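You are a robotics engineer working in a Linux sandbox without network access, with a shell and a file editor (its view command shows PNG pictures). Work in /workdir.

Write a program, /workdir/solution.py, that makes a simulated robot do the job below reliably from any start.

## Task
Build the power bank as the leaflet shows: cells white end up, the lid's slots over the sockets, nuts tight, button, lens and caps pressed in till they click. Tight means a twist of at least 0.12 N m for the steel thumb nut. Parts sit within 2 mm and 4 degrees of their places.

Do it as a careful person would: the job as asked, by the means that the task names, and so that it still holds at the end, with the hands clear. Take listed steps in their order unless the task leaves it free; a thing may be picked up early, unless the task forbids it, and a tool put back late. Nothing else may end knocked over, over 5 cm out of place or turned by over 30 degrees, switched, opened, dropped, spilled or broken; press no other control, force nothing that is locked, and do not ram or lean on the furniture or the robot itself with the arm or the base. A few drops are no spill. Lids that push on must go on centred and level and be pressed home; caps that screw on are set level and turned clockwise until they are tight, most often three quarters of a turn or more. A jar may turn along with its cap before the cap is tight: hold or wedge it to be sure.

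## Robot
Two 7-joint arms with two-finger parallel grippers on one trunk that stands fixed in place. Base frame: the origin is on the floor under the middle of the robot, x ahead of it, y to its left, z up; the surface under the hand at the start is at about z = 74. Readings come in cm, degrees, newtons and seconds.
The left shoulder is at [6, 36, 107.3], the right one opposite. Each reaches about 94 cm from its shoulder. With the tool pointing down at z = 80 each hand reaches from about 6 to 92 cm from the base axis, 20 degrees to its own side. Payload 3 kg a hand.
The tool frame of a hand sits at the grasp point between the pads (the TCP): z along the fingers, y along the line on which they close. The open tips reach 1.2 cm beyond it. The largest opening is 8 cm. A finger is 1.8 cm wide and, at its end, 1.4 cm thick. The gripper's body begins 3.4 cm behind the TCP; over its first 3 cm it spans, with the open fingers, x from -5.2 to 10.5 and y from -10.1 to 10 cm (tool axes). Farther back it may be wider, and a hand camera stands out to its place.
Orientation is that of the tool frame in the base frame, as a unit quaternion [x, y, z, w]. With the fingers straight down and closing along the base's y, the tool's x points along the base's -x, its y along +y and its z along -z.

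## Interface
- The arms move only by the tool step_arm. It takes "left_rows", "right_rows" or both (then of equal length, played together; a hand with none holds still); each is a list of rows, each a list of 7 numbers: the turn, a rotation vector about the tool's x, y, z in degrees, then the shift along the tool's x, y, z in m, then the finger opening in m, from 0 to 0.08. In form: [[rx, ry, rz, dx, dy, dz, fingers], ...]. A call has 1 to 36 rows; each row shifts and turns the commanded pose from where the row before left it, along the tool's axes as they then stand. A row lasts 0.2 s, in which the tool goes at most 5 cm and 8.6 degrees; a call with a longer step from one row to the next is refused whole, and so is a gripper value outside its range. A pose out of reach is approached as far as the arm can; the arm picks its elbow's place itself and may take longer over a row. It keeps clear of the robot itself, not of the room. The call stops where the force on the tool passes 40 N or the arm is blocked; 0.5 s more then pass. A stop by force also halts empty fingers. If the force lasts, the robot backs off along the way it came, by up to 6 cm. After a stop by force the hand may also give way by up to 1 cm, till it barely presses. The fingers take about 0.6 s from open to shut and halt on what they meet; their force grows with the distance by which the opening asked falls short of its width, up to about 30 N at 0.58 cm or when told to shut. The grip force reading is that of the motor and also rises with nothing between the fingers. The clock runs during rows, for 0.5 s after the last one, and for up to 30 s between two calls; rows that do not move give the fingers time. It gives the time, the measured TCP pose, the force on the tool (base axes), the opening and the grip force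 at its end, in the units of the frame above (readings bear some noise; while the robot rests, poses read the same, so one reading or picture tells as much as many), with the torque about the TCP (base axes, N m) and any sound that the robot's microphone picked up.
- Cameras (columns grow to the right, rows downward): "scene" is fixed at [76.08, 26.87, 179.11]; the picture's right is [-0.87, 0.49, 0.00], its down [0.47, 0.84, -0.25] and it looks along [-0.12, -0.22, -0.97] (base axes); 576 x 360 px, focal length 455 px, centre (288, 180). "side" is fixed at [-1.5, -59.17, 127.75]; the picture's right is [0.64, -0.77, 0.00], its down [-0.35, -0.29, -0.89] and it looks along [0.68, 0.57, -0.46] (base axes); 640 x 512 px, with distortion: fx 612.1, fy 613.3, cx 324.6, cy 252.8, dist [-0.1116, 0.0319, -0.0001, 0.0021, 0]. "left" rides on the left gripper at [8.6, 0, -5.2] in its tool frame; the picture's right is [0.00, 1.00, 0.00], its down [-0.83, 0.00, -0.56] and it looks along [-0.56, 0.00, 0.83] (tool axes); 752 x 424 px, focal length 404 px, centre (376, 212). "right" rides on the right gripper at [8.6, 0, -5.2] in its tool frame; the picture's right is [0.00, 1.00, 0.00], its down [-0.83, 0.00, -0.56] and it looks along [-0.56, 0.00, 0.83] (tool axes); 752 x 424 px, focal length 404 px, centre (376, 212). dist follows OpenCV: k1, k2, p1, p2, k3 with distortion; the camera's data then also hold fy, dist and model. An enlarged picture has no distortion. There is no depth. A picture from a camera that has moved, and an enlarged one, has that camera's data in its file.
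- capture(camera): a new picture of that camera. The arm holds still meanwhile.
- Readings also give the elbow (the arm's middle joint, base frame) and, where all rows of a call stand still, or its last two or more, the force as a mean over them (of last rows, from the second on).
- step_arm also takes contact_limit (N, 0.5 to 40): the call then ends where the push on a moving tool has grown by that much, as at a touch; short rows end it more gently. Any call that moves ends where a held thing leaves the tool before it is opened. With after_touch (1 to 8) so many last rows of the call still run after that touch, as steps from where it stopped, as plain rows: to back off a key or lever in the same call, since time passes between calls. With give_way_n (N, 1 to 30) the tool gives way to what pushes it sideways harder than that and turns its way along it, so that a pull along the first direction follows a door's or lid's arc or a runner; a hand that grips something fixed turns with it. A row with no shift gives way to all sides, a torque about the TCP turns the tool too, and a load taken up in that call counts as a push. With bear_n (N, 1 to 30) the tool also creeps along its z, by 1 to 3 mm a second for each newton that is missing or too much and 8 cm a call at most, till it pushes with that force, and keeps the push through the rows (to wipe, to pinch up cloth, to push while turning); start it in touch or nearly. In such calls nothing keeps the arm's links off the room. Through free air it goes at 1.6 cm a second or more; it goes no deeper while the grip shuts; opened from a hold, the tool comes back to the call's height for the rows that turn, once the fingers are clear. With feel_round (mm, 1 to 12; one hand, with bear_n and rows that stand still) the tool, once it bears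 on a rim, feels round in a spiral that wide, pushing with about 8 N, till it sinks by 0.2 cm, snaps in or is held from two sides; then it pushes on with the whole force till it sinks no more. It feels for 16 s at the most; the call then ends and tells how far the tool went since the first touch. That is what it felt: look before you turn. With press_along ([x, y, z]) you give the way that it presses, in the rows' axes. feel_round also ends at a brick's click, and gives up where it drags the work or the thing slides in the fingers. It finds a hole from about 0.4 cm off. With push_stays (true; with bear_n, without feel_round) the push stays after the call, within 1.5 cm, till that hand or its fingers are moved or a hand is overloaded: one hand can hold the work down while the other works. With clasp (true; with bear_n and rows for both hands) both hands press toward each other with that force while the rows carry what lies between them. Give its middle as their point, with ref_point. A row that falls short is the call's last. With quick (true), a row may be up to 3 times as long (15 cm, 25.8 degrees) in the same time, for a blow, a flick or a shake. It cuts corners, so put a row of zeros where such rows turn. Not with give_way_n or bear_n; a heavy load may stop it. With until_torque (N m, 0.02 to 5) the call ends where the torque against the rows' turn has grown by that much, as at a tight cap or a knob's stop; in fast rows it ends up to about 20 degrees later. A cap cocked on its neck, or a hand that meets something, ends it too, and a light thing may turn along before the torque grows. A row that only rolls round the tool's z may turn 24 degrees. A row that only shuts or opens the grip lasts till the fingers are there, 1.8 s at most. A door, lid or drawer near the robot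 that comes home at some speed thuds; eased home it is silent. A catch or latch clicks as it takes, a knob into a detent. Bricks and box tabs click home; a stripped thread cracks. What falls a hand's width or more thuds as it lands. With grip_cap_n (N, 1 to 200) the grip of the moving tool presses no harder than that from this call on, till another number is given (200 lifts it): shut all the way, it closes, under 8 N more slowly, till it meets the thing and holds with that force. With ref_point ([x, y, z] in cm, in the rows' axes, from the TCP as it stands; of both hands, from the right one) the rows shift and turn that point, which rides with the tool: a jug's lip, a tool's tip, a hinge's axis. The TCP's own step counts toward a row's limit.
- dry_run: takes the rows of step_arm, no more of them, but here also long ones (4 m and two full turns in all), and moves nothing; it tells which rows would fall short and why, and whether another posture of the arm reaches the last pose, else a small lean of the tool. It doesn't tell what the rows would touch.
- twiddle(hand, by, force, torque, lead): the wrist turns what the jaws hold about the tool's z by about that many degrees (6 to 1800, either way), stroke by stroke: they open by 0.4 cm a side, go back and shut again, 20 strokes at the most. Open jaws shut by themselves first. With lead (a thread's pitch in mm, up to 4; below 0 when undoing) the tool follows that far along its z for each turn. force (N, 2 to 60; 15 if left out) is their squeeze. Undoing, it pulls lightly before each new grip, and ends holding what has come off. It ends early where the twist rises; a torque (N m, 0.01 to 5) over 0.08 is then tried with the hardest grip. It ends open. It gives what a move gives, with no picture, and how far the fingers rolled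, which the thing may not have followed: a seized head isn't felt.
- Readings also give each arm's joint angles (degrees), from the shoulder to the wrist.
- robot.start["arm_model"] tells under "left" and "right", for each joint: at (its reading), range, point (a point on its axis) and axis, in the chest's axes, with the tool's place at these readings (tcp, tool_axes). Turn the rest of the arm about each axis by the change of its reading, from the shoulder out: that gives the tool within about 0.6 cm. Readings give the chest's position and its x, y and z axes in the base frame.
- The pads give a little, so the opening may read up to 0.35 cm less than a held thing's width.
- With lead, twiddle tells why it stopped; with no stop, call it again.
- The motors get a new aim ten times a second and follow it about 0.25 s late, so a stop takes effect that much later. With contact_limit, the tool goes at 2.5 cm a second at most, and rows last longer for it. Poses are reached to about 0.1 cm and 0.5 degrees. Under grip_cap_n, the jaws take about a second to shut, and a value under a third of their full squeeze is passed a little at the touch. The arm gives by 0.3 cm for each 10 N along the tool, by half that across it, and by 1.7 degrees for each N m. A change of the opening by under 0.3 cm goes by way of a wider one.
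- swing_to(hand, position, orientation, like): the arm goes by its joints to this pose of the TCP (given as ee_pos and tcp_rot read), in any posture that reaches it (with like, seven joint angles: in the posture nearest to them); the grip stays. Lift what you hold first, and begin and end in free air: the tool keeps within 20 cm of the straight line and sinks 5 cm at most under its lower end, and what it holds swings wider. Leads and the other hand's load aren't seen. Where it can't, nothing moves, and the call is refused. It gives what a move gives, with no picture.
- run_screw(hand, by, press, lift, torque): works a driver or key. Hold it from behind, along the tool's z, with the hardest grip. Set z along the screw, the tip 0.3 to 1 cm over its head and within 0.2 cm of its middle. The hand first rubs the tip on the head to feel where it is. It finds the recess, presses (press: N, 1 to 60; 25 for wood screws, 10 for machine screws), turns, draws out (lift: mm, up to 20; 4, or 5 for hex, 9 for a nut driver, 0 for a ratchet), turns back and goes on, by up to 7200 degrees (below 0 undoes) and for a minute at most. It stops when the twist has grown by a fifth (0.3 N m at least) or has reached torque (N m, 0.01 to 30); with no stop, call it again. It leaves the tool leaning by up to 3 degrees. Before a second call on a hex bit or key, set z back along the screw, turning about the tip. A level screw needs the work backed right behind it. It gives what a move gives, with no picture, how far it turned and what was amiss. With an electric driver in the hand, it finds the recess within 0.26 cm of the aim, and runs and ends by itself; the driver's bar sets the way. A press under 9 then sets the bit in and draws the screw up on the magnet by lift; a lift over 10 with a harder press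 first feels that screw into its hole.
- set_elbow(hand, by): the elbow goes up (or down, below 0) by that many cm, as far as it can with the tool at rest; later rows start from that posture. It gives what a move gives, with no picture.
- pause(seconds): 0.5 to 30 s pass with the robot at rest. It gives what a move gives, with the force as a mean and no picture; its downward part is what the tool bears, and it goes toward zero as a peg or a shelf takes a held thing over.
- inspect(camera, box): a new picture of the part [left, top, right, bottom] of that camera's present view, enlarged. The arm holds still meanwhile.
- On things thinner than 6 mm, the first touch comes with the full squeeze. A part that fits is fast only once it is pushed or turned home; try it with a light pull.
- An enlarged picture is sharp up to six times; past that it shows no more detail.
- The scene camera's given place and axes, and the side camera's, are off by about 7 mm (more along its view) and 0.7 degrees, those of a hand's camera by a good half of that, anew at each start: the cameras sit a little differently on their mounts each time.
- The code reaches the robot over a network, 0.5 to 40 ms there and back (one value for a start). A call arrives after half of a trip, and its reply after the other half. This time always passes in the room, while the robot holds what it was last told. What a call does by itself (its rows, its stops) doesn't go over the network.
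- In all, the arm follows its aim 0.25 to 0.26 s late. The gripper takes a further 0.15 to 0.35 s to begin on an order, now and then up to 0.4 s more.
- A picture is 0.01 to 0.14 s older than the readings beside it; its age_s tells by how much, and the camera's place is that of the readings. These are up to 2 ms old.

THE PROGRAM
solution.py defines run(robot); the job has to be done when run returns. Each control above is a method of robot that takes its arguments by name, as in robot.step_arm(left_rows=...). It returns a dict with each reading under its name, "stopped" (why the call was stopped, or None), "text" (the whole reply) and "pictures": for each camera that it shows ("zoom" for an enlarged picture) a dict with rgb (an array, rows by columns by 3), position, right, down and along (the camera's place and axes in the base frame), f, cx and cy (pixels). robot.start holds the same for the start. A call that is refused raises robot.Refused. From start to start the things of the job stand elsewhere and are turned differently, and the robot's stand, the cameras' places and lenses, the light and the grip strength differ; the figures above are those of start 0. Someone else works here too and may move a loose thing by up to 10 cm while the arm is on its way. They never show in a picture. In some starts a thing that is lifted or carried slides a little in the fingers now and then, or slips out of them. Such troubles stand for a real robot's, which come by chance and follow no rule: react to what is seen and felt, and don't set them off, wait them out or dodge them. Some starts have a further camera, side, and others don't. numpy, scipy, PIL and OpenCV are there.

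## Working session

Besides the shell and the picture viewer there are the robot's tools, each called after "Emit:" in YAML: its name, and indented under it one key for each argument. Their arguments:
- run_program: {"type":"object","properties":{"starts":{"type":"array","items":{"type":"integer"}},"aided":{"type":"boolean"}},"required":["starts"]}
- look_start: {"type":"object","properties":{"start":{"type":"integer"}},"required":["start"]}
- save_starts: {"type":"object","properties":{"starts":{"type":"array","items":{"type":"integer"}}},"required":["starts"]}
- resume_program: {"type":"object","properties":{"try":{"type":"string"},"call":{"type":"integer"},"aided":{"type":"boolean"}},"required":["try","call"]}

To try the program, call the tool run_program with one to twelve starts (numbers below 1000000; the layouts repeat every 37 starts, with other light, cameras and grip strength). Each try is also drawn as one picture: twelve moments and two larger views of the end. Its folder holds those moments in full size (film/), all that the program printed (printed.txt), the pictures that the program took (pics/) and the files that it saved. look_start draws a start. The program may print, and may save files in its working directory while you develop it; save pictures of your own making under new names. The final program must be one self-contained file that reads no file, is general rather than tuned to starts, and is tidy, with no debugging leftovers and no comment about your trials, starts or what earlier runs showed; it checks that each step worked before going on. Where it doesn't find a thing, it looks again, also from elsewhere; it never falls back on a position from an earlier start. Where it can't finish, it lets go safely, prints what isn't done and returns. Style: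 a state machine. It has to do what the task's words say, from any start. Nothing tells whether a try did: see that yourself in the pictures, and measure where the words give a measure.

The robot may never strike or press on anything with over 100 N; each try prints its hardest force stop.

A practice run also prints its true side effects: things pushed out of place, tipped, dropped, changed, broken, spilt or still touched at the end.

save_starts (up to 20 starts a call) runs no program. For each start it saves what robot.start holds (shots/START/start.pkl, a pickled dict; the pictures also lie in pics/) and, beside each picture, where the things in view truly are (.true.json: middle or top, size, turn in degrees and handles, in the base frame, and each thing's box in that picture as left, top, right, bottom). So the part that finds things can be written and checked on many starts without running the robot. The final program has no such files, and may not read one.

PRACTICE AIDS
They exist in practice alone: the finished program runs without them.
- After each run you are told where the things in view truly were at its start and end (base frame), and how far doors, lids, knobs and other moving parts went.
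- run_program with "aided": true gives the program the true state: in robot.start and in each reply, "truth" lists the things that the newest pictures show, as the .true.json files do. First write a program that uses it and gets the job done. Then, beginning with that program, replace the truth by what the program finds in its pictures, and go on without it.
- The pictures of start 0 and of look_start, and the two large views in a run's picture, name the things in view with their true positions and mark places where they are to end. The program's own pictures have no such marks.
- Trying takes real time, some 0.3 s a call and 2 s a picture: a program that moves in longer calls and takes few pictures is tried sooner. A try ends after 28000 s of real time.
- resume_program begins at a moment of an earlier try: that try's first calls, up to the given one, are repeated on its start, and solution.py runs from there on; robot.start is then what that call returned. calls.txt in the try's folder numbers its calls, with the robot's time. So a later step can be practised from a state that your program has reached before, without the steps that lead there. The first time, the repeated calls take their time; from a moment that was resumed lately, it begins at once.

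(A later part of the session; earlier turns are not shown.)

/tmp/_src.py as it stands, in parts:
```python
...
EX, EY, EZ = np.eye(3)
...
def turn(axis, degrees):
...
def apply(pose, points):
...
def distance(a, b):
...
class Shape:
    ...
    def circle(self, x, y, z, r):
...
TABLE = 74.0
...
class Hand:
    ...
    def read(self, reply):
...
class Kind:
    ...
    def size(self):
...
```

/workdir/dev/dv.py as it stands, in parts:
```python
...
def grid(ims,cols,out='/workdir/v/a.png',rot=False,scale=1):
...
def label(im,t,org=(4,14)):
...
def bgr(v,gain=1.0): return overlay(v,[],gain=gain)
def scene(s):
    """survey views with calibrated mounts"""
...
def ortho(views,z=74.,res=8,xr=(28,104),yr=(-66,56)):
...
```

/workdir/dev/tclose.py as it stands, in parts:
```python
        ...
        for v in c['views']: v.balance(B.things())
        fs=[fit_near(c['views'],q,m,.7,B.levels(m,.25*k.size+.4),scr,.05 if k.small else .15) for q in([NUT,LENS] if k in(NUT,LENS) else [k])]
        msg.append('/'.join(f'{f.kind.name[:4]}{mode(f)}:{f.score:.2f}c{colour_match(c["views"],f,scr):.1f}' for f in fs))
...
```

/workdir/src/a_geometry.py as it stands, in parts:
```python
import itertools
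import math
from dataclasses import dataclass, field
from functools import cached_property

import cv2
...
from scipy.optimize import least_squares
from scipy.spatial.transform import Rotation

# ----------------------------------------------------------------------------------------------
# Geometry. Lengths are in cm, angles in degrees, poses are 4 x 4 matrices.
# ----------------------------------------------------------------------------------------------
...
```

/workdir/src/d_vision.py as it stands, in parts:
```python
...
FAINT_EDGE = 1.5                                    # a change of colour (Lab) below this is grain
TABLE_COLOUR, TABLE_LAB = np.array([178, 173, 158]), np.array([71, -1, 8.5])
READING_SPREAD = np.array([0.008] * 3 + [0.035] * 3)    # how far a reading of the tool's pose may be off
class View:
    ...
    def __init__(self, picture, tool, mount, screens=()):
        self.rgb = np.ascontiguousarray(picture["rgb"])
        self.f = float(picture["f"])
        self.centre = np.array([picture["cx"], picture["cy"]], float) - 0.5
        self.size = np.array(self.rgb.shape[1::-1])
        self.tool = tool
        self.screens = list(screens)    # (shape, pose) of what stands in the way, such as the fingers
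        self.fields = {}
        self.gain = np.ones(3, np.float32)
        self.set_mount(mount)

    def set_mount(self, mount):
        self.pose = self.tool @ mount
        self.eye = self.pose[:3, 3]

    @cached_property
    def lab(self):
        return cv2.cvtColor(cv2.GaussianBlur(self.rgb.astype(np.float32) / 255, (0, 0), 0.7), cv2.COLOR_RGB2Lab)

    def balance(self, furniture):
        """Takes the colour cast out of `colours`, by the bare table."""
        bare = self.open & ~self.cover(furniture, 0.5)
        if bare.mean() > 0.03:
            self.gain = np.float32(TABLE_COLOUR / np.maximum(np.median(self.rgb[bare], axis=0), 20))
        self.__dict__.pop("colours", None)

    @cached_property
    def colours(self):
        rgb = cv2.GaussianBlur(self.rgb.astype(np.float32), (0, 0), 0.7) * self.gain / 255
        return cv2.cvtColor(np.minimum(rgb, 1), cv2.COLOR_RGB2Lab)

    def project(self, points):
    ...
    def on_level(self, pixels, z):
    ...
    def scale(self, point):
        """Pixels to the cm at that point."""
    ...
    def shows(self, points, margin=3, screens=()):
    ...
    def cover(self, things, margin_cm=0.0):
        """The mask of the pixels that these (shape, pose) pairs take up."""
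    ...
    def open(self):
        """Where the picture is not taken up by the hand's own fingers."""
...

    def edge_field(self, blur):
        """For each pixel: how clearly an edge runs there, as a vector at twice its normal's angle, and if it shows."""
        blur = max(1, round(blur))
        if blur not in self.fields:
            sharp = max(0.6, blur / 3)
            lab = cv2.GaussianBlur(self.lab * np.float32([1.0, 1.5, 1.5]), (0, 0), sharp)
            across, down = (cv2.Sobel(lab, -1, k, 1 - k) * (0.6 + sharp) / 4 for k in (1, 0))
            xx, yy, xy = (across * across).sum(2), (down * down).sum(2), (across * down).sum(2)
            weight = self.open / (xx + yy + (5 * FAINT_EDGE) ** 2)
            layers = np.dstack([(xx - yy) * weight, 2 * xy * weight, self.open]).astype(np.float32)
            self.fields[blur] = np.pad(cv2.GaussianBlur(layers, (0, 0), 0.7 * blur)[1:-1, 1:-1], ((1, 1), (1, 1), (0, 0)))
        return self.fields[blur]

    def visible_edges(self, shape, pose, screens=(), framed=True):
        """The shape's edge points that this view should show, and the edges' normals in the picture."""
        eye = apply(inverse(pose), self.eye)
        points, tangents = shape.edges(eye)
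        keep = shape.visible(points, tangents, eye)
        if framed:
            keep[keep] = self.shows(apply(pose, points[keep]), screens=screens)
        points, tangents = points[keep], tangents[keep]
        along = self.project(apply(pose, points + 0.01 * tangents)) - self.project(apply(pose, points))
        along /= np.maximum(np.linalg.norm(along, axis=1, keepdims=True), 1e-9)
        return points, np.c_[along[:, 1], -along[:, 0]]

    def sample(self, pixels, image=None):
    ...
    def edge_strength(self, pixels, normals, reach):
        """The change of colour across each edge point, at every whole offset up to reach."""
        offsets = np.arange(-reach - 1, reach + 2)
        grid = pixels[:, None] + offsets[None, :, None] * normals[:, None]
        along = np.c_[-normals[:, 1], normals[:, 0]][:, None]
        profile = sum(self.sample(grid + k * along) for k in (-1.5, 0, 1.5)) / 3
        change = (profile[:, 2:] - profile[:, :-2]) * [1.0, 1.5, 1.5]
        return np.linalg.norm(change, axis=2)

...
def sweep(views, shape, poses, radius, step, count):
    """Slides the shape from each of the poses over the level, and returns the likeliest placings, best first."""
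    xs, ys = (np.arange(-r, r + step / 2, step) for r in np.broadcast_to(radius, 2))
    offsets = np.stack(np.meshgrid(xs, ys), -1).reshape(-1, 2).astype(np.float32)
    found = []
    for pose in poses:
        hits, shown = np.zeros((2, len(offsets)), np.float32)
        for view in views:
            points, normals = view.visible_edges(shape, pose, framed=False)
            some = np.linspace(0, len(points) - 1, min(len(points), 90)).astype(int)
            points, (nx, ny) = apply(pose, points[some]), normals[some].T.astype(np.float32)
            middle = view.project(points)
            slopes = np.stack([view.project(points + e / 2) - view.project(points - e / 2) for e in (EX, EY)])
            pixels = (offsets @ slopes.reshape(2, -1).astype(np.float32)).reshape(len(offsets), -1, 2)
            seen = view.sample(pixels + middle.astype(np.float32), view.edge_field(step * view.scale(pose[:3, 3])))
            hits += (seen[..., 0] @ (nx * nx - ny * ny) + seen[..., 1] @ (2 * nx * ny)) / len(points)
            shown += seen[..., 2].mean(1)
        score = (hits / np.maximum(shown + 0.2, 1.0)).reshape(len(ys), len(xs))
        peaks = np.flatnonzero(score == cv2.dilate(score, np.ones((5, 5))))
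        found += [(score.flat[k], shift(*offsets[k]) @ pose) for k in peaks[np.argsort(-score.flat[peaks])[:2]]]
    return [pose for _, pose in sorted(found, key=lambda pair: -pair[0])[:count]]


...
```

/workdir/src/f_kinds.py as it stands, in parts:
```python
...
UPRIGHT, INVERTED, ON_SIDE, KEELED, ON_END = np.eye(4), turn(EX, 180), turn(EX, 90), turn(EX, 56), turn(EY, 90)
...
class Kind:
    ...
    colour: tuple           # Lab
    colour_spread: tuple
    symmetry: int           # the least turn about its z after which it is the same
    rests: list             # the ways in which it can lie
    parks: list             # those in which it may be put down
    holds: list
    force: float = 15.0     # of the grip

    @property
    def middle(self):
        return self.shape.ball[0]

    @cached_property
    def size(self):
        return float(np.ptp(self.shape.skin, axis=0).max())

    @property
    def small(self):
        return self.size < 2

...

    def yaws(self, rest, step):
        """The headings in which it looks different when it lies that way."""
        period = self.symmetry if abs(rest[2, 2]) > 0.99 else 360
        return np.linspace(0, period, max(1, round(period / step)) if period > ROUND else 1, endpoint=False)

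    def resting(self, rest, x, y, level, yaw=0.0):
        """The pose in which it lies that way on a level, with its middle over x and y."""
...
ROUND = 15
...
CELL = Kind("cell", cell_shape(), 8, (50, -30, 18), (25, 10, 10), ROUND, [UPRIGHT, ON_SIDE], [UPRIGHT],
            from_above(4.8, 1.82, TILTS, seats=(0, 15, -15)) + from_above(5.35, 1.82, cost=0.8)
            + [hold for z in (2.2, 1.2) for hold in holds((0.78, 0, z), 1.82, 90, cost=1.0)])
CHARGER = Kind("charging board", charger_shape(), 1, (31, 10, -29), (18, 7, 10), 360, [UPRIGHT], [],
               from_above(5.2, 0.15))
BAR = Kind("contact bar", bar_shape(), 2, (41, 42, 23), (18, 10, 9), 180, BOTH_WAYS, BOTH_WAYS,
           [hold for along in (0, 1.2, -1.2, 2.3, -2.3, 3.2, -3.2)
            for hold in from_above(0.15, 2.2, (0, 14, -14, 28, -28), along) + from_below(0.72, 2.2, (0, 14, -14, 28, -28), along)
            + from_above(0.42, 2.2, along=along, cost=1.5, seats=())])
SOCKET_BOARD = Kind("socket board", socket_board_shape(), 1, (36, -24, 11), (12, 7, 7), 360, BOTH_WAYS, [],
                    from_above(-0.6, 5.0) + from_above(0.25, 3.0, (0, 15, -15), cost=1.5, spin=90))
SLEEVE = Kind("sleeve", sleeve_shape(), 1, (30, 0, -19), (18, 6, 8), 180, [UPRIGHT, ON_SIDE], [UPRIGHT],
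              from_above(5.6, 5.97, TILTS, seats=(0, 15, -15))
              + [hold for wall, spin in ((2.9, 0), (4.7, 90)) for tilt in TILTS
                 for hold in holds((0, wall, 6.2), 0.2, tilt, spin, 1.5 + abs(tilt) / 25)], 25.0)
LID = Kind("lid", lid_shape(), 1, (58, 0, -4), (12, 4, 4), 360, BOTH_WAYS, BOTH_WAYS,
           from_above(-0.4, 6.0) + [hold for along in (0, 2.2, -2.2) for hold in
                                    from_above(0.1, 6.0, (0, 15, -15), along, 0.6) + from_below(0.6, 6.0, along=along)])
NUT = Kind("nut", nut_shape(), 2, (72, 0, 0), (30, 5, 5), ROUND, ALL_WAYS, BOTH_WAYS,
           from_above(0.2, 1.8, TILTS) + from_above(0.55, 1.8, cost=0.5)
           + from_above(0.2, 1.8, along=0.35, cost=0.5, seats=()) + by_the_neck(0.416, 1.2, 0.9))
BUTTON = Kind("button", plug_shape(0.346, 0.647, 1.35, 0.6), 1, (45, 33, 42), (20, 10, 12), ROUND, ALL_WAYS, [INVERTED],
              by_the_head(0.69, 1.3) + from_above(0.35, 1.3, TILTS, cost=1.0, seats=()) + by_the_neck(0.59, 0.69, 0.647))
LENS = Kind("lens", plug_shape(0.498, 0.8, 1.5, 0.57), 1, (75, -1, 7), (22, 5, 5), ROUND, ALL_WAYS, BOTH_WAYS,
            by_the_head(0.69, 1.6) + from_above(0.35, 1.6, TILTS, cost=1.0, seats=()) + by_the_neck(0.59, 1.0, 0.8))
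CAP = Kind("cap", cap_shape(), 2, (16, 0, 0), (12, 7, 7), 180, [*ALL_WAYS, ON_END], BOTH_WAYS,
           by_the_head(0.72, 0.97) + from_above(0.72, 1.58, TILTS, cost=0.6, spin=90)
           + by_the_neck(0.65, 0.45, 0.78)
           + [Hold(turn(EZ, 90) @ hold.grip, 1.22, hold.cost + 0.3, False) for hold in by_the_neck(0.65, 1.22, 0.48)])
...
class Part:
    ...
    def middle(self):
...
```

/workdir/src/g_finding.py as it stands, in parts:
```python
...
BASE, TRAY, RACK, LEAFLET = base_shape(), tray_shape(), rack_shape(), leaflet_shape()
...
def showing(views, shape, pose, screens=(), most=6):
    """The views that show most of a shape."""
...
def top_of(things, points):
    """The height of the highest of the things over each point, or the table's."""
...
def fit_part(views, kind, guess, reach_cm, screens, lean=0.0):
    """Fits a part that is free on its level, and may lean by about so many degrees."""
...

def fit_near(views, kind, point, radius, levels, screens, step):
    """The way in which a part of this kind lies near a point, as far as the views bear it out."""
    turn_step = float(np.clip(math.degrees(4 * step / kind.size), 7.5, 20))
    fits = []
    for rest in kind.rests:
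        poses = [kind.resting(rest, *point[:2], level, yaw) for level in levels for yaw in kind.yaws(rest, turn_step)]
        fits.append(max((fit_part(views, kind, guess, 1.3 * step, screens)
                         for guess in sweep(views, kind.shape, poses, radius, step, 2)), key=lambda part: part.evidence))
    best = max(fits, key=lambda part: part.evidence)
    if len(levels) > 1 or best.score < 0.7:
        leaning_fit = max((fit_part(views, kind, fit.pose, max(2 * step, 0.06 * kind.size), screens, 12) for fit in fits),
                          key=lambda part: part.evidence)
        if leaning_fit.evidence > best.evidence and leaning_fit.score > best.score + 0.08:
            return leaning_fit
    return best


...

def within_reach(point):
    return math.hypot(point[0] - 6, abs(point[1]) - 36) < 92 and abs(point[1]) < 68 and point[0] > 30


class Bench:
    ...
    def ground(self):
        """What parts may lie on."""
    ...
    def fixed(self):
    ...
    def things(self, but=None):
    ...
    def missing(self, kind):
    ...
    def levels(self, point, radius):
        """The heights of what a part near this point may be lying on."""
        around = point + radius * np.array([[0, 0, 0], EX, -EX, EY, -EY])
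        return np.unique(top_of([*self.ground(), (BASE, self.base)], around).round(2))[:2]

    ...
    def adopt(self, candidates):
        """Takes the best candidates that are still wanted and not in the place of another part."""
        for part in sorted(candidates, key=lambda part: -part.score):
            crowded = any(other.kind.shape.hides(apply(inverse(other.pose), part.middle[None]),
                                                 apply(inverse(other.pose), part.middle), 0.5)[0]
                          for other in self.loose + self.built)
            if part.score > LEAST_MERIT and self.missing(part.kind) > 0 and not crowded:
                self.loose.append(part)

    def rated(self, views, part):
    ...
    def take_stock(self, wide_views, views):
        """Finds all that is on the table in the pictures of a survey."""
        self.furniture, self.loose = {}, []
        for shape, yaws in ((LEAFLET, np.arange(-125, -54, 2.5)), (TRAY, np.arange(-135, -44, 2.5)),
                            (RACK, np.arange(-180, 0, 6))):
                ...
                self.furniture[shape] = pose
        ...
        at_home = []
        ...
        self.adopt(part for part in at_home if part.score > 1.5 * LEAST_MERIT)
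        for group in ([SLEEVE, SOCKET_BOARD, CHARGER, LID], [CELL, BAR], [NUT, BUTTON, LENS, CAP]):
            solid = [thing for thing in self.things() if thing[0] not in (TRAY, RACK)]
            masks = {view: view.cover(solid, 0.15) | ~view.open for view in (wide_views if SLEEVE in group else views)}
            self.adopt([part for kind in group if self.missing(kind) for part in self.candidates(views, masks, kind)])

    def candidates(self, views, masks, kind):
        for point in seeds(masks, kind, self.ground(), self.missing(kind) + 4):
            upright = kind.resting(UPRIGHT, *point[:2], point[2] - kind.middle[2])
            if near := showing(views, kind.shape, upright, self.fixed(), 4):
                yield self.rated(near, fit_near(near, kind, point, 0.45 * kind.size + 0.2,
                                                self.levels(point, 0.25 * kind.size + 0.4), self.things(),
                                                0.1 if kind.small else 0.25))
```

View /workdir/start0/pics/000_side.png

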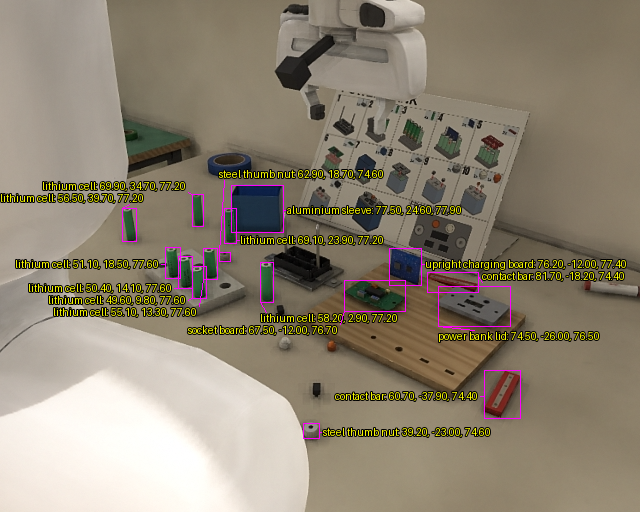

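```bash
cd /workdir; export OMP_NUM_THREADS=1; cat > /tmp/o.py <<'E'
exec(open('/workdir/dev/dv.py').read())
ims=[]
for s in (191,199,200,202,205,207):
    o=scene(s); ims.append(label(ortho(o['tiles'],res=5,xr=(36,104)),s))
grid(ims,3)
print(json.dumps(o['truth'])[:2500])
E
python3 /tmp/o.py; ls data
```

```text
[{"name": "lithium cell", "centre": [50.8, 16.7, 77.2], "size": [1.8, 1.8, 6.5], "yaw": 123.0, "tilt": 0, "foot_top_z": [74.0, 80.5]}, {"name": "lithium cell", "centre": [52.5, 10.9, 77.2], "size": [1.8, 1.8, 6.5], "yaw": -70.0, "tilt": 0, "foot_top_z": [74.0, 80.5]}, {"name": "lithium cell", "centre": [60.6, 5.8, 77.6], "size": [1.8, 1.8, 6.5], "yaw": 4.0, "tilt": 0, "foot_top_z": [74.4, 80.9]}, {"name": "lithium cell", "centre": [60.6, 1.4, 77.6], "size": [1.8, 1.8, 6.5], "yaw": 51.0, "tilt": 0, "foot_top_z": [74.4, 80.9]}, {"name": "lithium cell", "centre": [79.7, 19.4, 77.2], "size": [1.8, 1.8, 6.5], "yaw": -164.0, "tilt": 0, "foot_top_z": [74.0, 80.5]}, {"name": "lithium cell", "centre": [76.8, 9.5, 77.2], "size": [1.8, 1.8, 6.5], "yaw": -16.0, "tilt": 0, "foot_top_z": [74.0, 80.5]}, {"name": "lithium cell", "centre": [65.4, 5.8, 77.6], "size": [1.8, 1.8, 6.5], "yaw": -168.0, "tilt": 0, "foot_top_z": [74.4, 80.9]}, {"name": "lithium cell", "centre": [77.1, -13.4, 77.2], "size": [1.8, 1.8, 6.5], "yaw": -2.0, "tilt": 0, "foot_top_z": [74.0, 80.5]}, {"name": "upright charging board", "centre": [76.2, -32.0, 77.4], "size": [5.8, 0.8, 6.0], "yaw": -90.0, "tilt": 3, "foot_top_z": [74.4, 80.4]}, {"name": "contact bar", "centre": [82.8, -54.6, 74.4], "size": [8.5, 2.2, 0.9], "yaw": 107.0, "tilt": 0, "foot_top_z": [74.0, 74.9]}, {"name": "contact bar", "centre": [54.8, -25.7, 75.4], "size": [8.5, 2.2, 0.9], "yaw": -60.0, "tilt": 17, "foot_top_z": [74.0, 76.8]}, {"name":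 "socket board", "centre": [67.5, -32.0, 76.7], "size": [8.8, 5.0, 0.9], "yaw": -90.0, "tilt": 0, "foot_top_z": [76.2, 77.1]}, {"name": "aluminium sleeve", "centre": [57.0, -14.6, 77.9], "size": [9.6, 6.0, 7.8], "yaw": 171.0, "tilt": 0, "foot_top_z": [74.0, 81.8]}, {"name": "power bank lid", "centre": [74.5, -46.0, 76.5], "size": [9.6, 6.0, 0.7], "yaw": -90.0, "tilt": 0, "foot_top_z": [76.2, 76.9]}, {"name": "steel thumb nut", "centre": [56.1, -6.6, 74.6], "size": [1.8, 1.8, 1.3], "yaw": -55.0, "tilt": 0, "foot_top_z": [74.0, 75.3]}, {"name": "steel thumb nut", "centre": [45.6, -32.0, 74.6], "size": [1.8, 1.8, 1.3], "yaw": 107.0, "tilt": 0, "foot_top_z": [74.0, 75.3]}]
bench185.pkl
bench186.pkl
bench187.pkl
bench188.pkl
bench189.pkl
bench190.pkl
bench191.pkl
bench192.pkl
bench193.pkl
bench194.pkl
bench195.pkl
bench196.pkl
bench199.pkl
bench200.pkl
bench202.pkl
bench205.pkl
bench207.pkl
cal.pkl
fx.pkl
```

View /workdir/v/a.png

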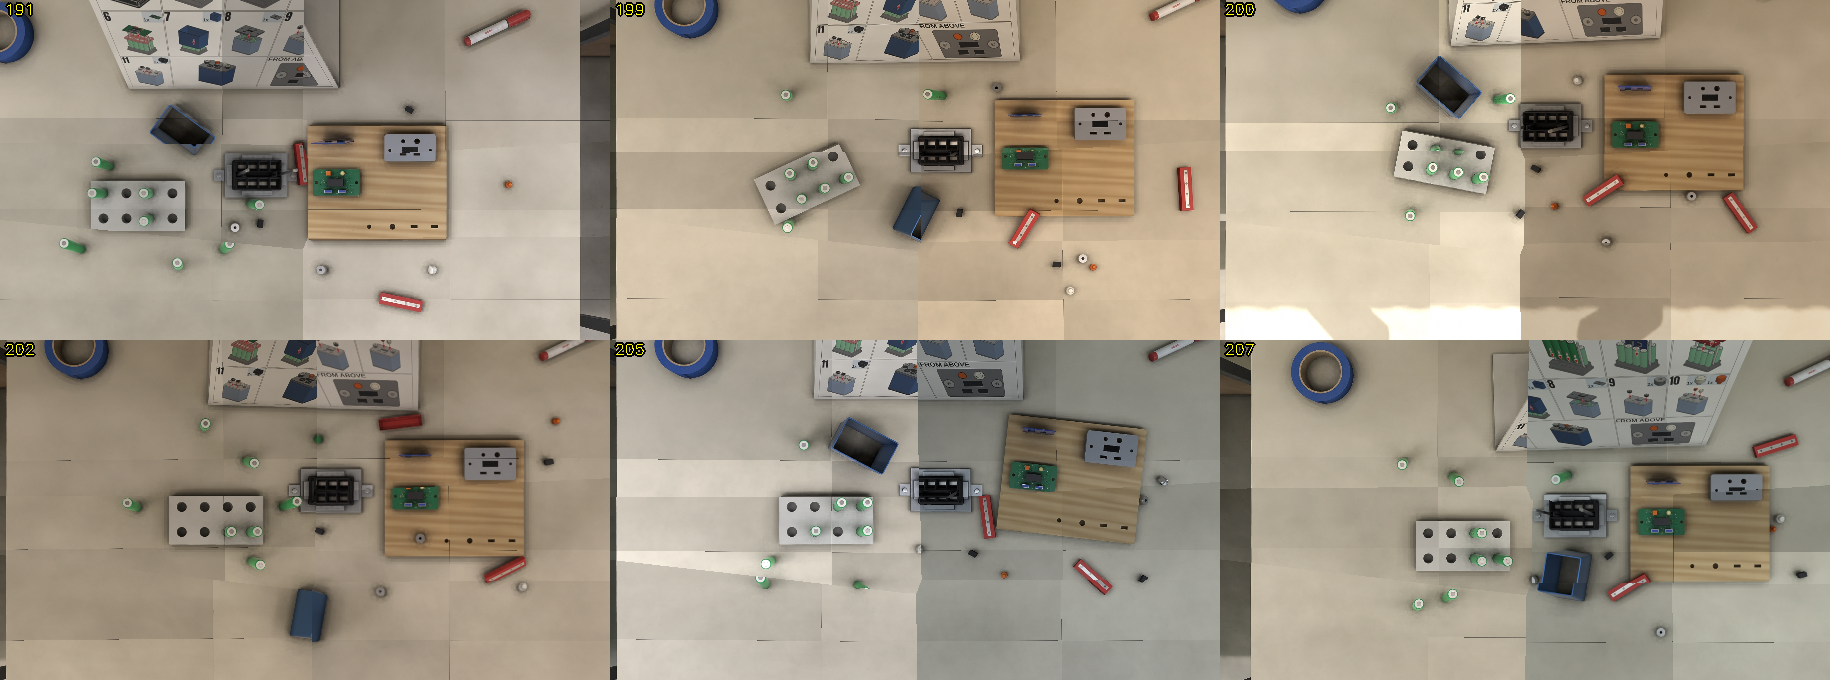

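```bash
cd /workdir; dev/mk dev/e22.py
```

```text
1370 solution.py
```

Emit:
run_program:
  starts: [197,198,201,203,204,206,208,209,210,211]
  aided: true

```text
start 197: the program ran to its end; ended at 139 s after 93 calls; force stops 0; side effects: none; picture: runs/034_start197/film.png
truly, at the start (base frame, cm): lithium cell middle [60.8, 30.1, 77.2], turned -143.0 degrees; lithium cell middle [54.8, 18.5, 77.2], turned 137.0 degrees; lithium cell middle [62.6, 9.9, 77.6], turned -1.0 degrees; lithium cell middle [55.3, 0.3, 77.2], turned -3.0 degrees; lithium cell middle [56.7, 28.1, 77.2], turned -123.0 degrees; lithium cell middle [67.8, 13.8, 77.6], turned 140.0 degrees; lithium cell middle [67.4, 9.4, 77.6], turned -173.0 degrees; lithium cell middle [64.7, -0.7, 77.2], turned 177.0 degrees; upright charging board middle [76.2, -27.0, 77.4], turned -90.0 degrees; contact bar middle [79.8, -15.8, 74.4], turned -151.0 degrees; contact bar middle [81.4, -31.9, 74.4], turned 102.0 degrees; socket board middle [67.5, -27.0, 76.7], turned -90.0 degrees; aluminium sleeve middle [77.9, -0.4, 77.9], turned 106.0 degrees; power bank lid middle [74.5, -41.0, 76.5], turned -90.0 degrees; steel thumb nut middle [58.5, -15.3, 74.6], turned 43.0 degrees; steel thumb nut middle [60.1, -4.8, 74.6], turned -65.0 degrees
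truly, at the end (base frame, cm): lithium cell middle [60.8, 30.1, 77.2], turned -143.0 degrees; lithium cell middle [54.8, 18.5, 77.2], turned 137.0 degrees; lithium cell middle [62.6, 9.9, 77.6], turned -1.0 degrees; lithium cell middle [55.3, 0.3, 77.2], turned -3.0 degrees; lithium cell middle [56.7, 28.1, 77.2], turned -123.0 degrees; lithium cell middle [67.8, 13.8, 77.6], turned 140.0 degrees; lithium cell middle [67.4, 9.4, 77.6], turned -173.0 degrees; lithium cell middle [64.7, -0.7, 77.2], turned 177.0 degrees; upright charging board middle [76.2, -27.0, 77.4], turned -90.0 degrees; contact bar middle [79.8, -15.8, 74.4], turned -151.0 degrees; contact bar middle [81.4, -31.9, 74.4], turned 102.0 degrees; socket board middle [67.5, -27.0, 76.7], turned -90.0 degrees; aluminium sleeve middle [77.9, -0.4, 77.9], turned 106.0 degrees; power bank lid middle [74.5, -41.0, 76.5], turned -90.0 degrees; steel thumb nut middle [58.5, -15.3, 74.6], turned 43.0 degrees; steel thumb nut middle [60.1, -4.8, 74.6], turned -65.0 degrees
[ 68.99 -10.02] 0.83 [ 69.02 -10.  ] 0.84 []

start 198: the program ran to its end; ended at 147 s after 93 calls; force stops 0; side effects: none; picture: runs/034_start198/film.png
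truly, at the start (base frame, cm): lithium cell middle [63.4, 39.9, 77.2], turned 147.0 degrees; lithium cell middle [62.8, 14.3, 77.6], turned -13.0 degrees; lithium cell middle [65.0, 10.4, 77.6], turned 34.0 degrees; lithium cell middle [67.2, 6.6, 77.6], turned 81.0 degrees; lithium cell middle [93.3, 19.6, 77.2], turned 158.0 degrees; lithium cell middle [67.0, 16.7, 77.6], turned 175.0 degrees; lithium cell middle [69.2, 12.8, 77.6], turned -138.0 degrees; lithium cell middle [78.7, 3.3, 77.2], turned -83.0 degrees; upright charging board middle [76.2, -22.0, 77.4], turned -90.0 degrees; contact bar middle [48.3, -31.0, 74.4], turned 171.0 degrees; contact bar middle [44.2, -17.8, 74.4], turned 99.0 degrees; socket board middle [67.5, -22.0, 76.7], turned -90.0 degrees; aluminium sleeve middle [50.0, -2.6, 77.9], turned 5.0 degrees; power bank lid middle [74.5, -36.0, 76.5], turned -90.0 degrees; steel thumb nut middle [58.9, -9.7, 74.6], turned 15.0 degrees; steel thumb nut middle [53.6, -46.6, 74.6], turned 113.0 degrees
truly, at the end (base frame, cm): lithium cell middle [63.4, 39.9, 77.2], turned 147.0 degrees; lithium cell middle [62.8, 14.3, 77.6], turned -13.0 degrees; lithium cell middle [65.0, 10.4, 77.6], turned 34.0 degrees; lithium cell middle [67.2, 6.6, 77.6], turned 81.0 degrees; lithium cell middle [93.3, 19.6, 77.2], turned 158.0 degrees; lithium cell middle [67.0, 16.7, 77.6], turned 175.0 degrees; lithium cell middle [69.2, 12.8, 77.6], turned -138.0 degrees; lithium cell middle [78.7, 3.3, 77.2], turned -83.0 degrees; upright charging board middle [76.2, -22.0, 77.4], turned -90.0 degrees; contact bar middle [48.3, -31.0, 74.4], turned 171.0 degrees; contact bar middle [44.2, -17.8, 74.4], turned 99.0 degrees; socket board middle [67.5, -22.0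, 76.7], turned -90.0 degrees; aluminium sleeve middle [50.0, -2.6, 77.9], turned 5.0 degrees; power bank lid middle [74.5, -36.0, 76.5], turned -90.0 degrees; steel thumb nut middle [58.9, -9.7, 74.6], turned 15.0 degrees; steel thumb nut middle [53.6, -46.6, 74.6], turned 113.0 degrees
[69.   -5.02] 0.83 [69.01 -5.  ] 0.74 []

start 201: the simulator could not run this start; take another

start 203: the simulator could not run this start; take another

start 204: the simulator could not run this start; take another

start 206: the simulator could not run this start; take another

start 208: the simulator could not run this start; take another

start 209: the simulator could not run this start; take another

start 210: the simulator could not run this start; take another

start 211: the program did not end by itself; ended at 60 s after 57 calls; force stops 0; side effects: none; picture: runs/034_start211/film.png
truly, at the start (base frame, cm): lithium cell middle [44.3, 17.3, 77.2], turned -80.0 degrees; lithium cell middle [48.1, 12.1, 77.2], turned -143.0 degrees; lithium cell middle [62.8, 19.7, 77.6], turned -2.0 degrees; lithium cell middle [54.4, 6.0, 77.2], turned -166.0 degrees; lithium cell middle [60.4, 34.3, 77.2], turned 16.0 degrees; lithium cell middle [68.0, 23.6, 77.6], turned 139.0 degrees; lithium cell middle [67.5, 19.2, 77.6], turned -174.0 degrees; lithium cell middle [58.1, -3.4, 77.2], turned 93.0 degrees; upright charging board middle [76.2, -22.0, 77.4], turned -90.0 degrees; contact bar middle [45.5, -30.8, 74.4], turned -144.0 degrees; contact bar middle [57.7, -19.5, 75.8], turned 117.0 degrees; socket board middle [67.5, -22.0, 76.7], turned -90.0 degrees; aluminium sleeve middle [78.5, 25.1, 77.9], turned -75.0 degrees; power bank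 lid middle [74.5, -36.0, 76.5], turned -90.0 degrees; steel thumb nut middle [63.1, -35.3, 76.0], turned 11.0 degrees; steel thumb nut middle [78.4, -5.8, 74.6], turned 148.0 degrees
truly, at the end (base frame, cm): lithium cell middle [44.3, 17.3, 77.2], turned -80.0 degrees; lithium cell middle [48.1, 12.1, 77.2], turned -143.0 degrees; lithium cell middle [62.8, 19.7, 77.6], turned -2.0 degrees; lithium cell middle [54.4, 6.0, 77.2], turned -166.0 degrees; lithium cell middle [60.4, 34.3, 77.2], turned 16.0 degrees; lithium cell middle [68.0, 23.6, 77.6], turned 139.0 degrees; lithium cell middle [67.5, 19.2, 77.6], turned -174.0 degrees; lithium cell middle [58.1, -3.4, 77.2], turned 93.0 degrees; upright charging board middle [76.2, -22.0, 77.4], turned -90.0 degrees; contact bar middle [45.5, -30.8, 74.4], turned -144.0 degrees; contact bar middle [57.7, -19.5, 75.8], turned 117.0 degrees; socket board middle [67.5, -22.0, 76.7], turned -90.0 degrees; aluminium sleeve middle [78.5, 25.1, 77.9], turned -75.0 degrees; power bank lid middle [74.5, -36.0, 76.5], turned -90.0 degrees; steel thumb nut middle [63.1, -35.3, 76.0], turned 11.0 degrees; steel thumb nut middle [78.4, -5.8, 74.6], turned 148.0 degrees
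```

```bash
cd /workdir; ls runs | grep 034; for s in 201 211; do ls runs/034_start$s; tail -5 runs/034_start$s/calls.txt; cat runs/034_start$s/printed.txt; done; free -m; ps aux --sort=-rss | head -5; dmesg 2>/dev/null | tail -5
```

```text
034_start197
034_start198
034_start201
034_start203
034_start204
034_start206
034_start208
034_start209
034_start210
034_start211
pics
printed.txt
solution.py
calls.txt
film
film.png
pics
printed.txt
solution.py
53 57.1 s step_arm
54 57.1 s inspect
55 59.8 s step_arm
56 59.9 s inspect
57 59.9 s inspect
               total        used        free      shared  buff/cache   available
Mem:            3987         352        3468          13         388        3634
Swap:              0           0           0
USER       PID %CPU %MEM    VSZ   RSS TTY      STAT START   TIME COMMAND
root         1  0.4  0.3  65684 13504 ?        S<Ll 12:19   0:22 /process_api --firecracker-init --addr 0.0.0.0:2024 --max-ws-buffer-size 32768 --block-local-connections --log-vsock-port 5002 --control-vsock-port 5001 --listen-vsock-port 2024 --tcp-readiness-only --auth-required
agent    16642  0.0  0.1   7112  4212 ?        R    13:35   0:00 ps aux --sort=-rss
agent    16643  0.0  0.0   7696  3284 ?        S    13:35   0:00 head -5tail: cannot open 'runs/034_start201/calls.txt' for reading: No such file or directory
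```

```bash
cd /workdir; export OMP_NUM_THREADS=1; cp -r src backup/src_$(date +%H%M); python3 - <<'E'
import re
p='src/a_geometry.py'; s=open(p).read()
s=s.replace("import itertools\nimport math\nfrom dataclasses import dataclass, field\nfrom functools import cached_property\n","import heapq\nimport itertools\nimport math\nfrom collections import Counter\nfrom dataclasses import dataclass\nfrom functools import cache, cached_property, lru_cache, partial\n")
s=s.replace("from scipy.spatial.transform import Rotation\n","from scipy.spatial.transform import Rotation\n\ncv2.setNumThreads(1)\n")
open(p,'w').write(s)
p='src/d_vision.py'; s=open(p).read()
s=s.replace("        self.fields = {}\n","")
s=s.replace("""    @cached_property
    def lab(self):
""","""    @property
    @lru_cache(8)
    def lab(self):
""")
s=s.replace("""        self.__dict__.pop("colours", None)

    @cached_property
    def colours(self):
        rgb = cv2.GaussianBlur(self.rgb.astype(np.float32), (0, 0), 0.7) * self.gain / 255
        return cv2.cvtColor(np.minimum(rgb, 1), cv2.COLOR_RGB2Lab)
""","""
    def colours(self, pixels=None):
        \"\"\"The Lab colours at these pixels, or of the whole picture at half its size.\"\"\"
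        small = cv2.pyrDown(self.rgb)
        rgb = small if pixels is None else self.sample(pixels[None] / 2, small)
        return cv2.cvtColor(np.minimum(rgb * self.gain / 255, 1), cv2.COLOR_RGB2Lab)
""")
a=s.index("    def edge_field"); b=s.index("    def visible_edges")
s=s[:a]+'''    @lru_cache(12)
    def edge_field(self, blur):
        """For each pixel: how clearly an edge runs there, as a vector at twice its normal's angle, and if it shows."""
        sharp = max(0.6, blur / 3)
        lab = cv2.GaussianBlur(self.lab, (0, 0), sharp)
        across, down = (cv2.Sobel(lab, -1, k, 1 - k, scale=(0.6 + sharp) / 4) for k in (1, 0))
        xx, yy, xy = (cv2.transform(a * b, EDGE_WEIGHTS[None] ** 2) for a, b in ((across, across), (down, down), (across, down)))
        weight = self.open / (xx + yy + (5 * FAINT_EDGE) ** 2)
        layers = cv2.merge([(xx - yy) * weight, 2 * xy * weight, np.float32(self.open)])
        return cv2.copyMakeBorder(cv2.GaussianBlur(layers, (0, 0), 0.7 * blur)[1:-1, 1:-1], 1, 1, 1, 1, cv2.BORDER_CONSTANT)

'''+s[b:]
s=s.replace("* [1.0, 1.5, 1.5]\n","* EDGE_WEIGHTS\n")
s=s.replace("TABLE_COLOUR, TABLE_LAB","EDGE_WEIGHTS = np.float32([1.0, 1.5, 1.5])\nTABLE_COLOUR, TABLE_LAB")
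s=s.replace("view.edge_field(step * view.scale(pose[:3, 3])))","field)")
s=s.replace("""    found = []
    for pose in poses:
        hits, shown = np.zeros((2, len(offsets)), np.float32)
        for view in views:
""","""    fields = [view.edge_field(max(1, round(step * view.scale(poses[0][:3, 3])))) for view in views]
    found = []
    for pose in poses:
        hits, shown = np.zeros((2, len(offsets)), np.float32)
        for view, field in zip(views, fields):
""")
open(p,'w').write(s)
E
grep -n "colours" src/*.py dev/tfind.py dev/tclose.py
cat > /tmp/o.py <<'E'
exec(open('/workdir/dev/dv.py').read())
ims=[]
for s,kn in ((200,'contact bar'),(202,'contact bar'),(205,'nut'),(191,'contact bar')):
    o=scene(s)
    for c in o['close']:
        if c['kind']==kn:
            for v in c['views']: ims.append(label(cv2.resize(bgr(v,1.2),None,fx=.6,fy=.6),s))
grid(ims,4)
E
python3 /tmp/o.py
```

```text
src/d_vision.py:34:        """Takes the colour cast out of `colours`, by the bare table."""
src/d_vision.py:39:    def colours(self, pixels=None):
src/d_vision.py:40:        """The Lab colours at these pixels, or of the whole picture at half its size."""
src/f_kinds.py:90:    def likeness(self, colours):
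src/f_kinds.py:91:        return np.exp(-0.5 * (((colours - np.float32(self.colour)) / np.float32(self.colour_spread)) ** 2).sum(-1))
src/g_finding.py:48:            inside.append(kind.likeness(view.sample((middle + 0.8 * (pixels[shown] - middle))[None], view.colours)[0]))
src/g_finding.py:51:            around.append(kind.likeness(view.sample((middle + rim)[None], view.colours)[0]))
src/g_finding.py:87:        likeness = kind.likeness(view.colours) * ~taken
```

View /workdir/v/a.png

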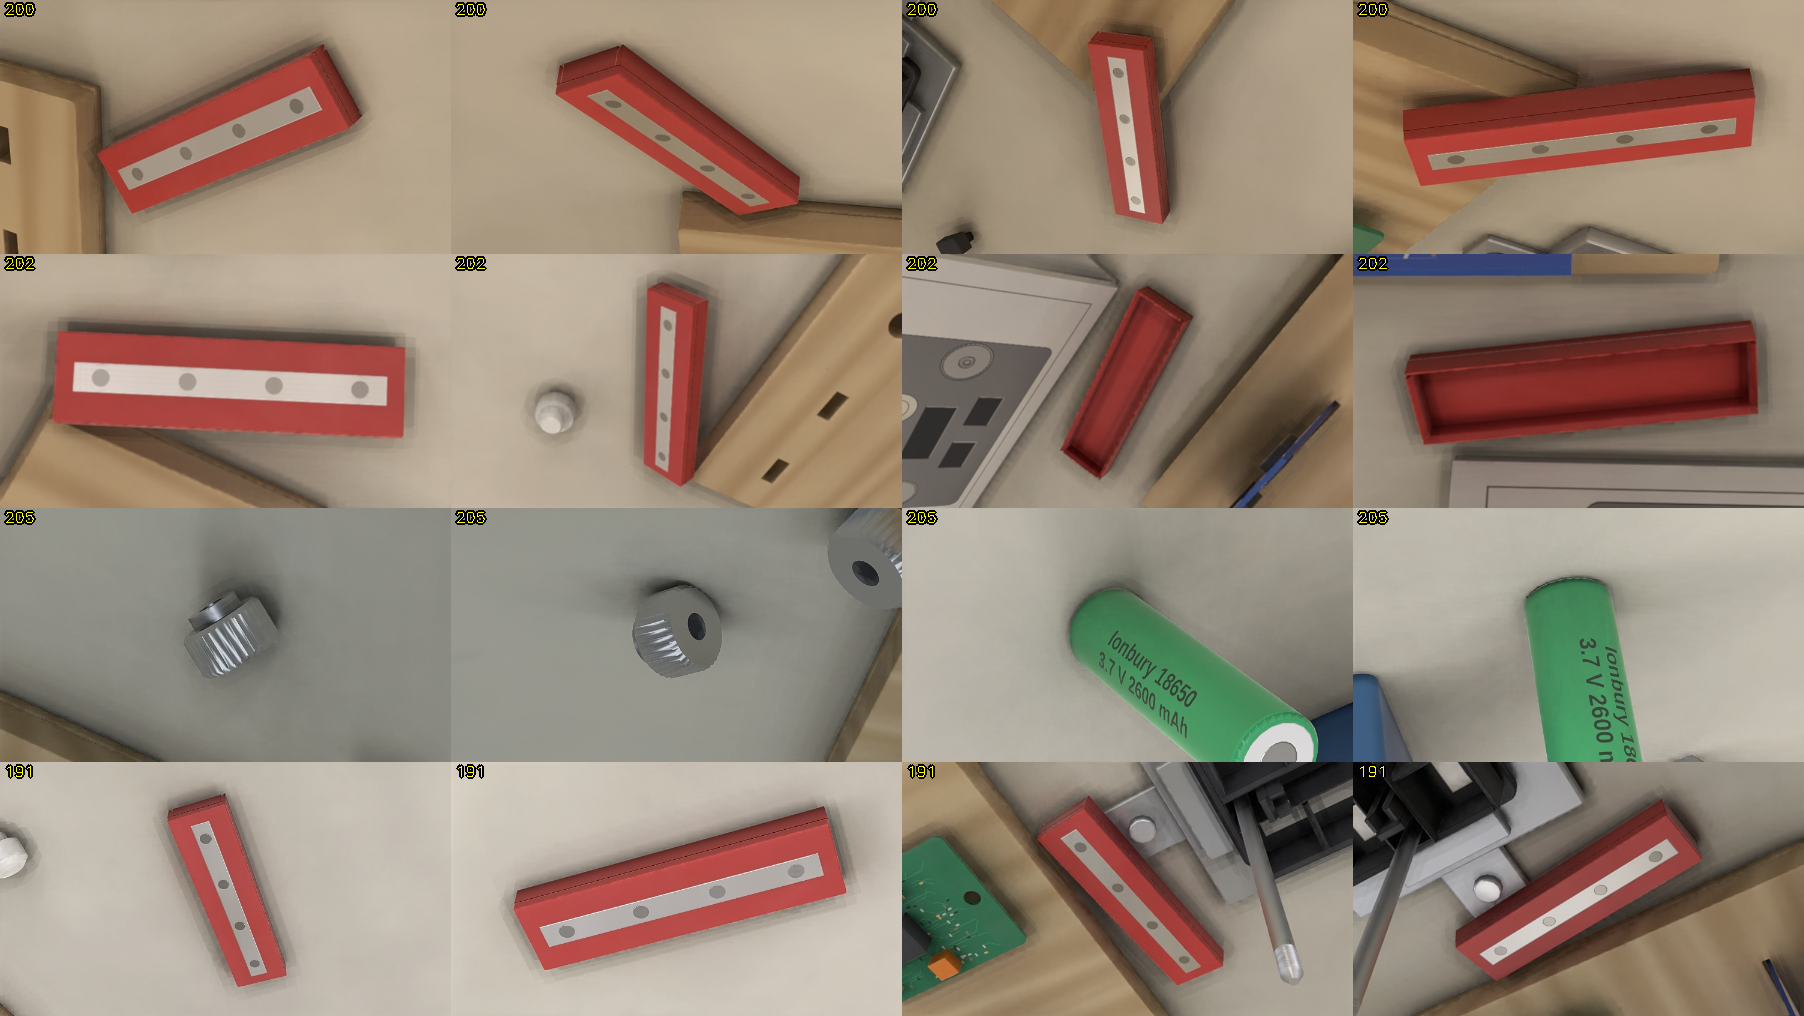

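```bash
cd /workdir; export OMP_NUM_THREADS=1; python3 - <<'E'
p='src/g_finding.py'; s=open(p).read()
s=s.replace("kind.likeness(view.sample((middle + 0.8 * (pixels[shown] - middle))[None], view.colours)[0])","kind.likeness(view.colours(middle + 0.8 * (pixels[shown] - middle))[0])")
s=s.replace("kind.likeness(view.sample((middle + rim)[None], view.colours)[0])","kind.likeness(view.colours(middle + rim)[0])")
a=s.index("def fit_near"); b=s.index("def within_reach")
s=s[:a]+'''def fit_near(views, kind, point, radius, levels, screens, step, thorough):
    """The way in which a part of this kind lies near a point, as far as the views bear it out."""
    def best_fit(rests, levels, lean):
        turn_step = float(np.clip(math.degrees(4 * step / kind.size), 7.5, 20))
        fits = []
        for rest in rests:
            poses = [kind.resting(rest, *point[:2], level, yaw) for level in levels for yaw in kind.yaws(rest, turn_step)]
            fits += [fit_part(views, kind, guess, (1.3 + 0.15 * lean) * step, screens, lean)
                     for guess in sweep(views, kind.shape, poses, radius, step, 2)]
        return max(fits, key=lambda part: part.evidence)

    best = best_fit(kind.rests, levels, 0)
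    if thorough and best.score < 0.8:
        for askew in (fit_part(views, kind, best.pose, 2 * step, screens, 6), best_fit(kind.odd_rests, levels[:1], 6)):
            if askew.evidence > best.evidence and askew.score > best.score + 0.08:
                best = askew
    return best


def seeds(view, taken, kind, ground):
    """Points where a picture has something unexplained of this kind's colour, as (worth, point)."""
    scale = view.f / (view.eye[2] - TABLE)
    likeness = kind.likeness(view.colours()) * ~taken[::2, ::2]
    if kind.small:
        edges = cv2.magnitude(*cv2.split(view.edge_field(1))[:2]) * ~taken
        for shape, pose in ground:
            for pixel in np.round(view.project(apply(pose, shape.points))).astype(int).tolist():
                cv2.circle(edges, pixel, round(0.62 * shape.spacing * scale), 0, -1)
        likeness = likeness * cv2.GaussianBlur(cv2.pyrDown(edges), (0, 0), 0.12 * scale)
    likeness = cv2.GaussianBlur(np.float32(likeness), (0, 0), min(0.3 * kind.size, 0.6) * scale / 2)
    rows, columns = np.nonzero((likeness == cv2.dilate(likeness, np.ones((7, 7)))) & (likeness > 0.02))
    for pixel, worth in zip(2.0 * np.c_[columns, rows], likeness[rows, columns]):
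        point = view.on_level(pixel, TABLE + kind.middle[2])
        if within_reach(point):
            yield worth, view.on_level(pixel, top_of(ground, point[None])[0] + kind.middle[2])


'''+s[b:]
a=s.index("        for group in ([SLEEVE")
s=s[:a]+'''        for group in ([SLEEVE, SOCKET_BOARD, CHARGER, LID], [CELL, BAR], [NUT, BUTTON, LENS, CAP]):
            self.adopt(self.candidates(views, wide_views if SLEEVE in group else views, list(filter(self.missing, group))))

    def candidates(self, views, seed_views, kinds):
        """Fits parts of these kinds wherever the seed views have their colour."""
        solid = [thing for thing in self.things() if thing[0] not in (TRAY, RACK)]
        peaks = {kind: [] for kind in kinds}
        for view in seed_views if kinds else []:
            taken = view.cover(solid, 0.15) | ~view.open
            for kind in kinds:
                peaks[kind] += seeds(view, taken, kind, self.ground())
        for kind in kinds:
            tried = []
            for _, point in sorted(peaks[kind], key=lambda peak: -peak[0]):
                if len(tried) < self.missing(kind) + 5 and all(distance(point[:2], other) > min(0.6 * kind.size, 3) for other in tried):
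                    tried.append(point[:2])
                    upright = kind.resting(UPRIGHT, *point[:2], point[2] - kind.middle[2])
                    levels = self.levels(point, 0.45 * kind.size + 0.2)
                    if near := showing(views, kind.shape, upright, self.fixed(), 4):
                        yield self.rated(near, fit_near(near, kind, point, 0.45 * kind.size + 0.2, levels, self.things(),
                                                        0.1 if kind.small else 0.25, len(levels) > 1 and kind is BAR))
'''
s=s.replace("""        around = point + radius * np.array([[0, 0, 0], EX, -EX, EY, -EY])
        return np.unique(top_of([*self.ground(), (BASE, self.base)], around).round(2))[:2]""","""        around = point + radius * np.array([[0, 0, 0], *(turn(EZ, angle)[:3, 0] for angle in range(0, 360, 30))])
        return np.unique(top_of([*self.ground(), (BASE, self.base)], around).round(2))[:2]""")
s=s.replace("""        for part in sorted(candidates, key=lambda part: -part.score):
            crowded""","""        for part in sorted(candidates, key=lambda part: -part.score):
            crowded""")
open(p,'w').write(s)
p='src/f_kinds.py'; s=open(p).read()
s=s.replace('''    def yaws(self''','''    @cached_property
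    def odd_rests(self):
        """The ways in which it may lie when it leans on something."""
        if self.small:
            axes = [EX] if self.symmetry == ROUND else [EX, EY]
            return [turn(axis, angle) for axis in axes for angle in (18, 38, 72, 108, 125, 143, 162)]
        return [turn(EY if abs(rest[2, 2]) > 0.99 else EX, pitch) @ rest for rest in self.rests for pitch in (10, 18)] + [ON_SIDE]

    def yaws(self''')
s=s.replace("if abs(rest[2, 2]) > 0.99 else 360","if abs(rest[2, 2]) > 0.999 else 360")
open(p,'w').write(s)
p='dev/tclose.py'; s=open(p).read()
s=s.replace("B.levels(m,.25*k.size+.4),scr,.05 if k.small else .15)","B.levels(m,.45*k.size+.2),scr,.05 if k.small else .15,True)")
open(p,'w').write(s)
E
(/usr/bin/time -v python3 dev/tfind.py 200 205 197 2>&1 | grep -v "^\s[A-Z][a-z]* [a-z(]" ; python3 dev/tclose.py 200 205 197) > /tmp/a.txt 2>&1 &
(python3 dev/tfind.py 202 191 198 ; python3 dev/tclose.py 202 191 198) > /tmp/b.txt 2>&1; wait; cat /tmp/a.txt /tmp/b.txt
```

```text
bash: line 138: /usr/bin/time: No such file or directory
200 cont+z:0.98c0.9 nut+z:0.98c0.8/lens+z:0.40c0.6 nut+z:0.89c0.8/lens+y~34:0.34c0.6 cont+z~15:0.99c0.8 nut-z:0.48c0.7/lens-z:0.93c0.8 butt-z:0.98c0.9 cap+z:0.95c1.0 cap+z:0.98c1.0 14
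205 nut+z:0.50c0.7/lens-z:0.46c0.5 cap+z:0.85c1.0 cont+z:0.92c0.8 butt-z:0.93c0.9 cont+z:0.97c0.8 cap+z:0.77c1.0 nut-z:0.45c0.8/lens-z:0.94c0.8 nut+y:0.44c0.0/lens+y:0.31c0.0 13
Traceback (most recent call last):
  File "/workdir/dev/tclose.py", line 3, in <module>
    o=scene(s); B=bench(s); msg=[s]; t=time.time()
                  ~~~~~^^^
  File "<string>", line 89, in bench
  File "<string>", line 6, in load
FileNotFoundError: [Errno 2] No such file or directory: '/workdir/data/bench197.pkl'
202 t 52 maxerr [('contact bar', [58.2, -44.5, 75.1], 0.5)] missing []
    min big (np.float32(0.43), 'cell') contact bar-z:0.51 contact bar+y~16:0.43 cap+z:0.89 cap+z:0.73 button+y~34:0.62 lens-z:0.54 nut+z:0.49 nut+z:0.48
    rej nut@54,-48:0.43 nut@40,55:0.40 cap@38,55:0.35 cap@37,55:0.31 lens@54,-20:0.26
191 t 43 maxerr [] missing []
    min big (np.float32(0.55), 'sleeve') cap+z:0.98 cap+z:0.89 lens+y~34:0.78 nut+z:0.68 button-z:0.64 nut+z:0.61
    rej nut@50,-31:0.56 nut@97,-41:0.46 lens@59,9:0.41 cap@41,-61:0.41 nut@96,-38:0.37
198 t 38 maxerr [] missing []
    min big (np.float32(0.64), 'socket board') cap+z:0.93 cap+y:0.72 lens+y~34:0.71 button-z:0.65 nut+z:0.65 nut+z:0.60
    rej nut@55,-30:0.46 lens@32,60:0.45 lens@59,-10:0.34 cap@94,47:0.33 cap@33,60:0.31
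202 butt-z:0.90c0.9 cap+z:0.92c1.0 nut-z:0.55c0.8/lens-z:0.92c0.8 cont+z~40:0.94c1.0 cont-z:0.67c0.8 nut+z:0.97c0.8/lens+y:0.37c0.4 cap+z:0.81c1.0 nut+y:0.46c0.2/lens+y:0.54c0.5 14
191 butt-z:0.99c0.9 nut+y~34:0.47c0.6/lens+y~34:0.90c0.9 cap+z:0.77c1.0 cont+z:0.99c1.0 nut+z:1.00c0.8/lens+z:0.44c0.5 cont+z~8:0.99c0.8 cap+z:0.96c1.0 nut+z:0.90c0.8/lens+z:0.39c0.7 12
198 cap+z:0.94c1.0 nut+z:0.97c0.8/lens+z:0.41c0.6 butt-z:0.97c0.9 cont+z:1.00c0.9 nut+z:0.46c0.8/lens+y~34:0.79c0.8 cont+z:0.99c0.9 cap+y:0.70c0.9 nut+z:0.98c0.9/lens+z:0.42c0.3 13
```

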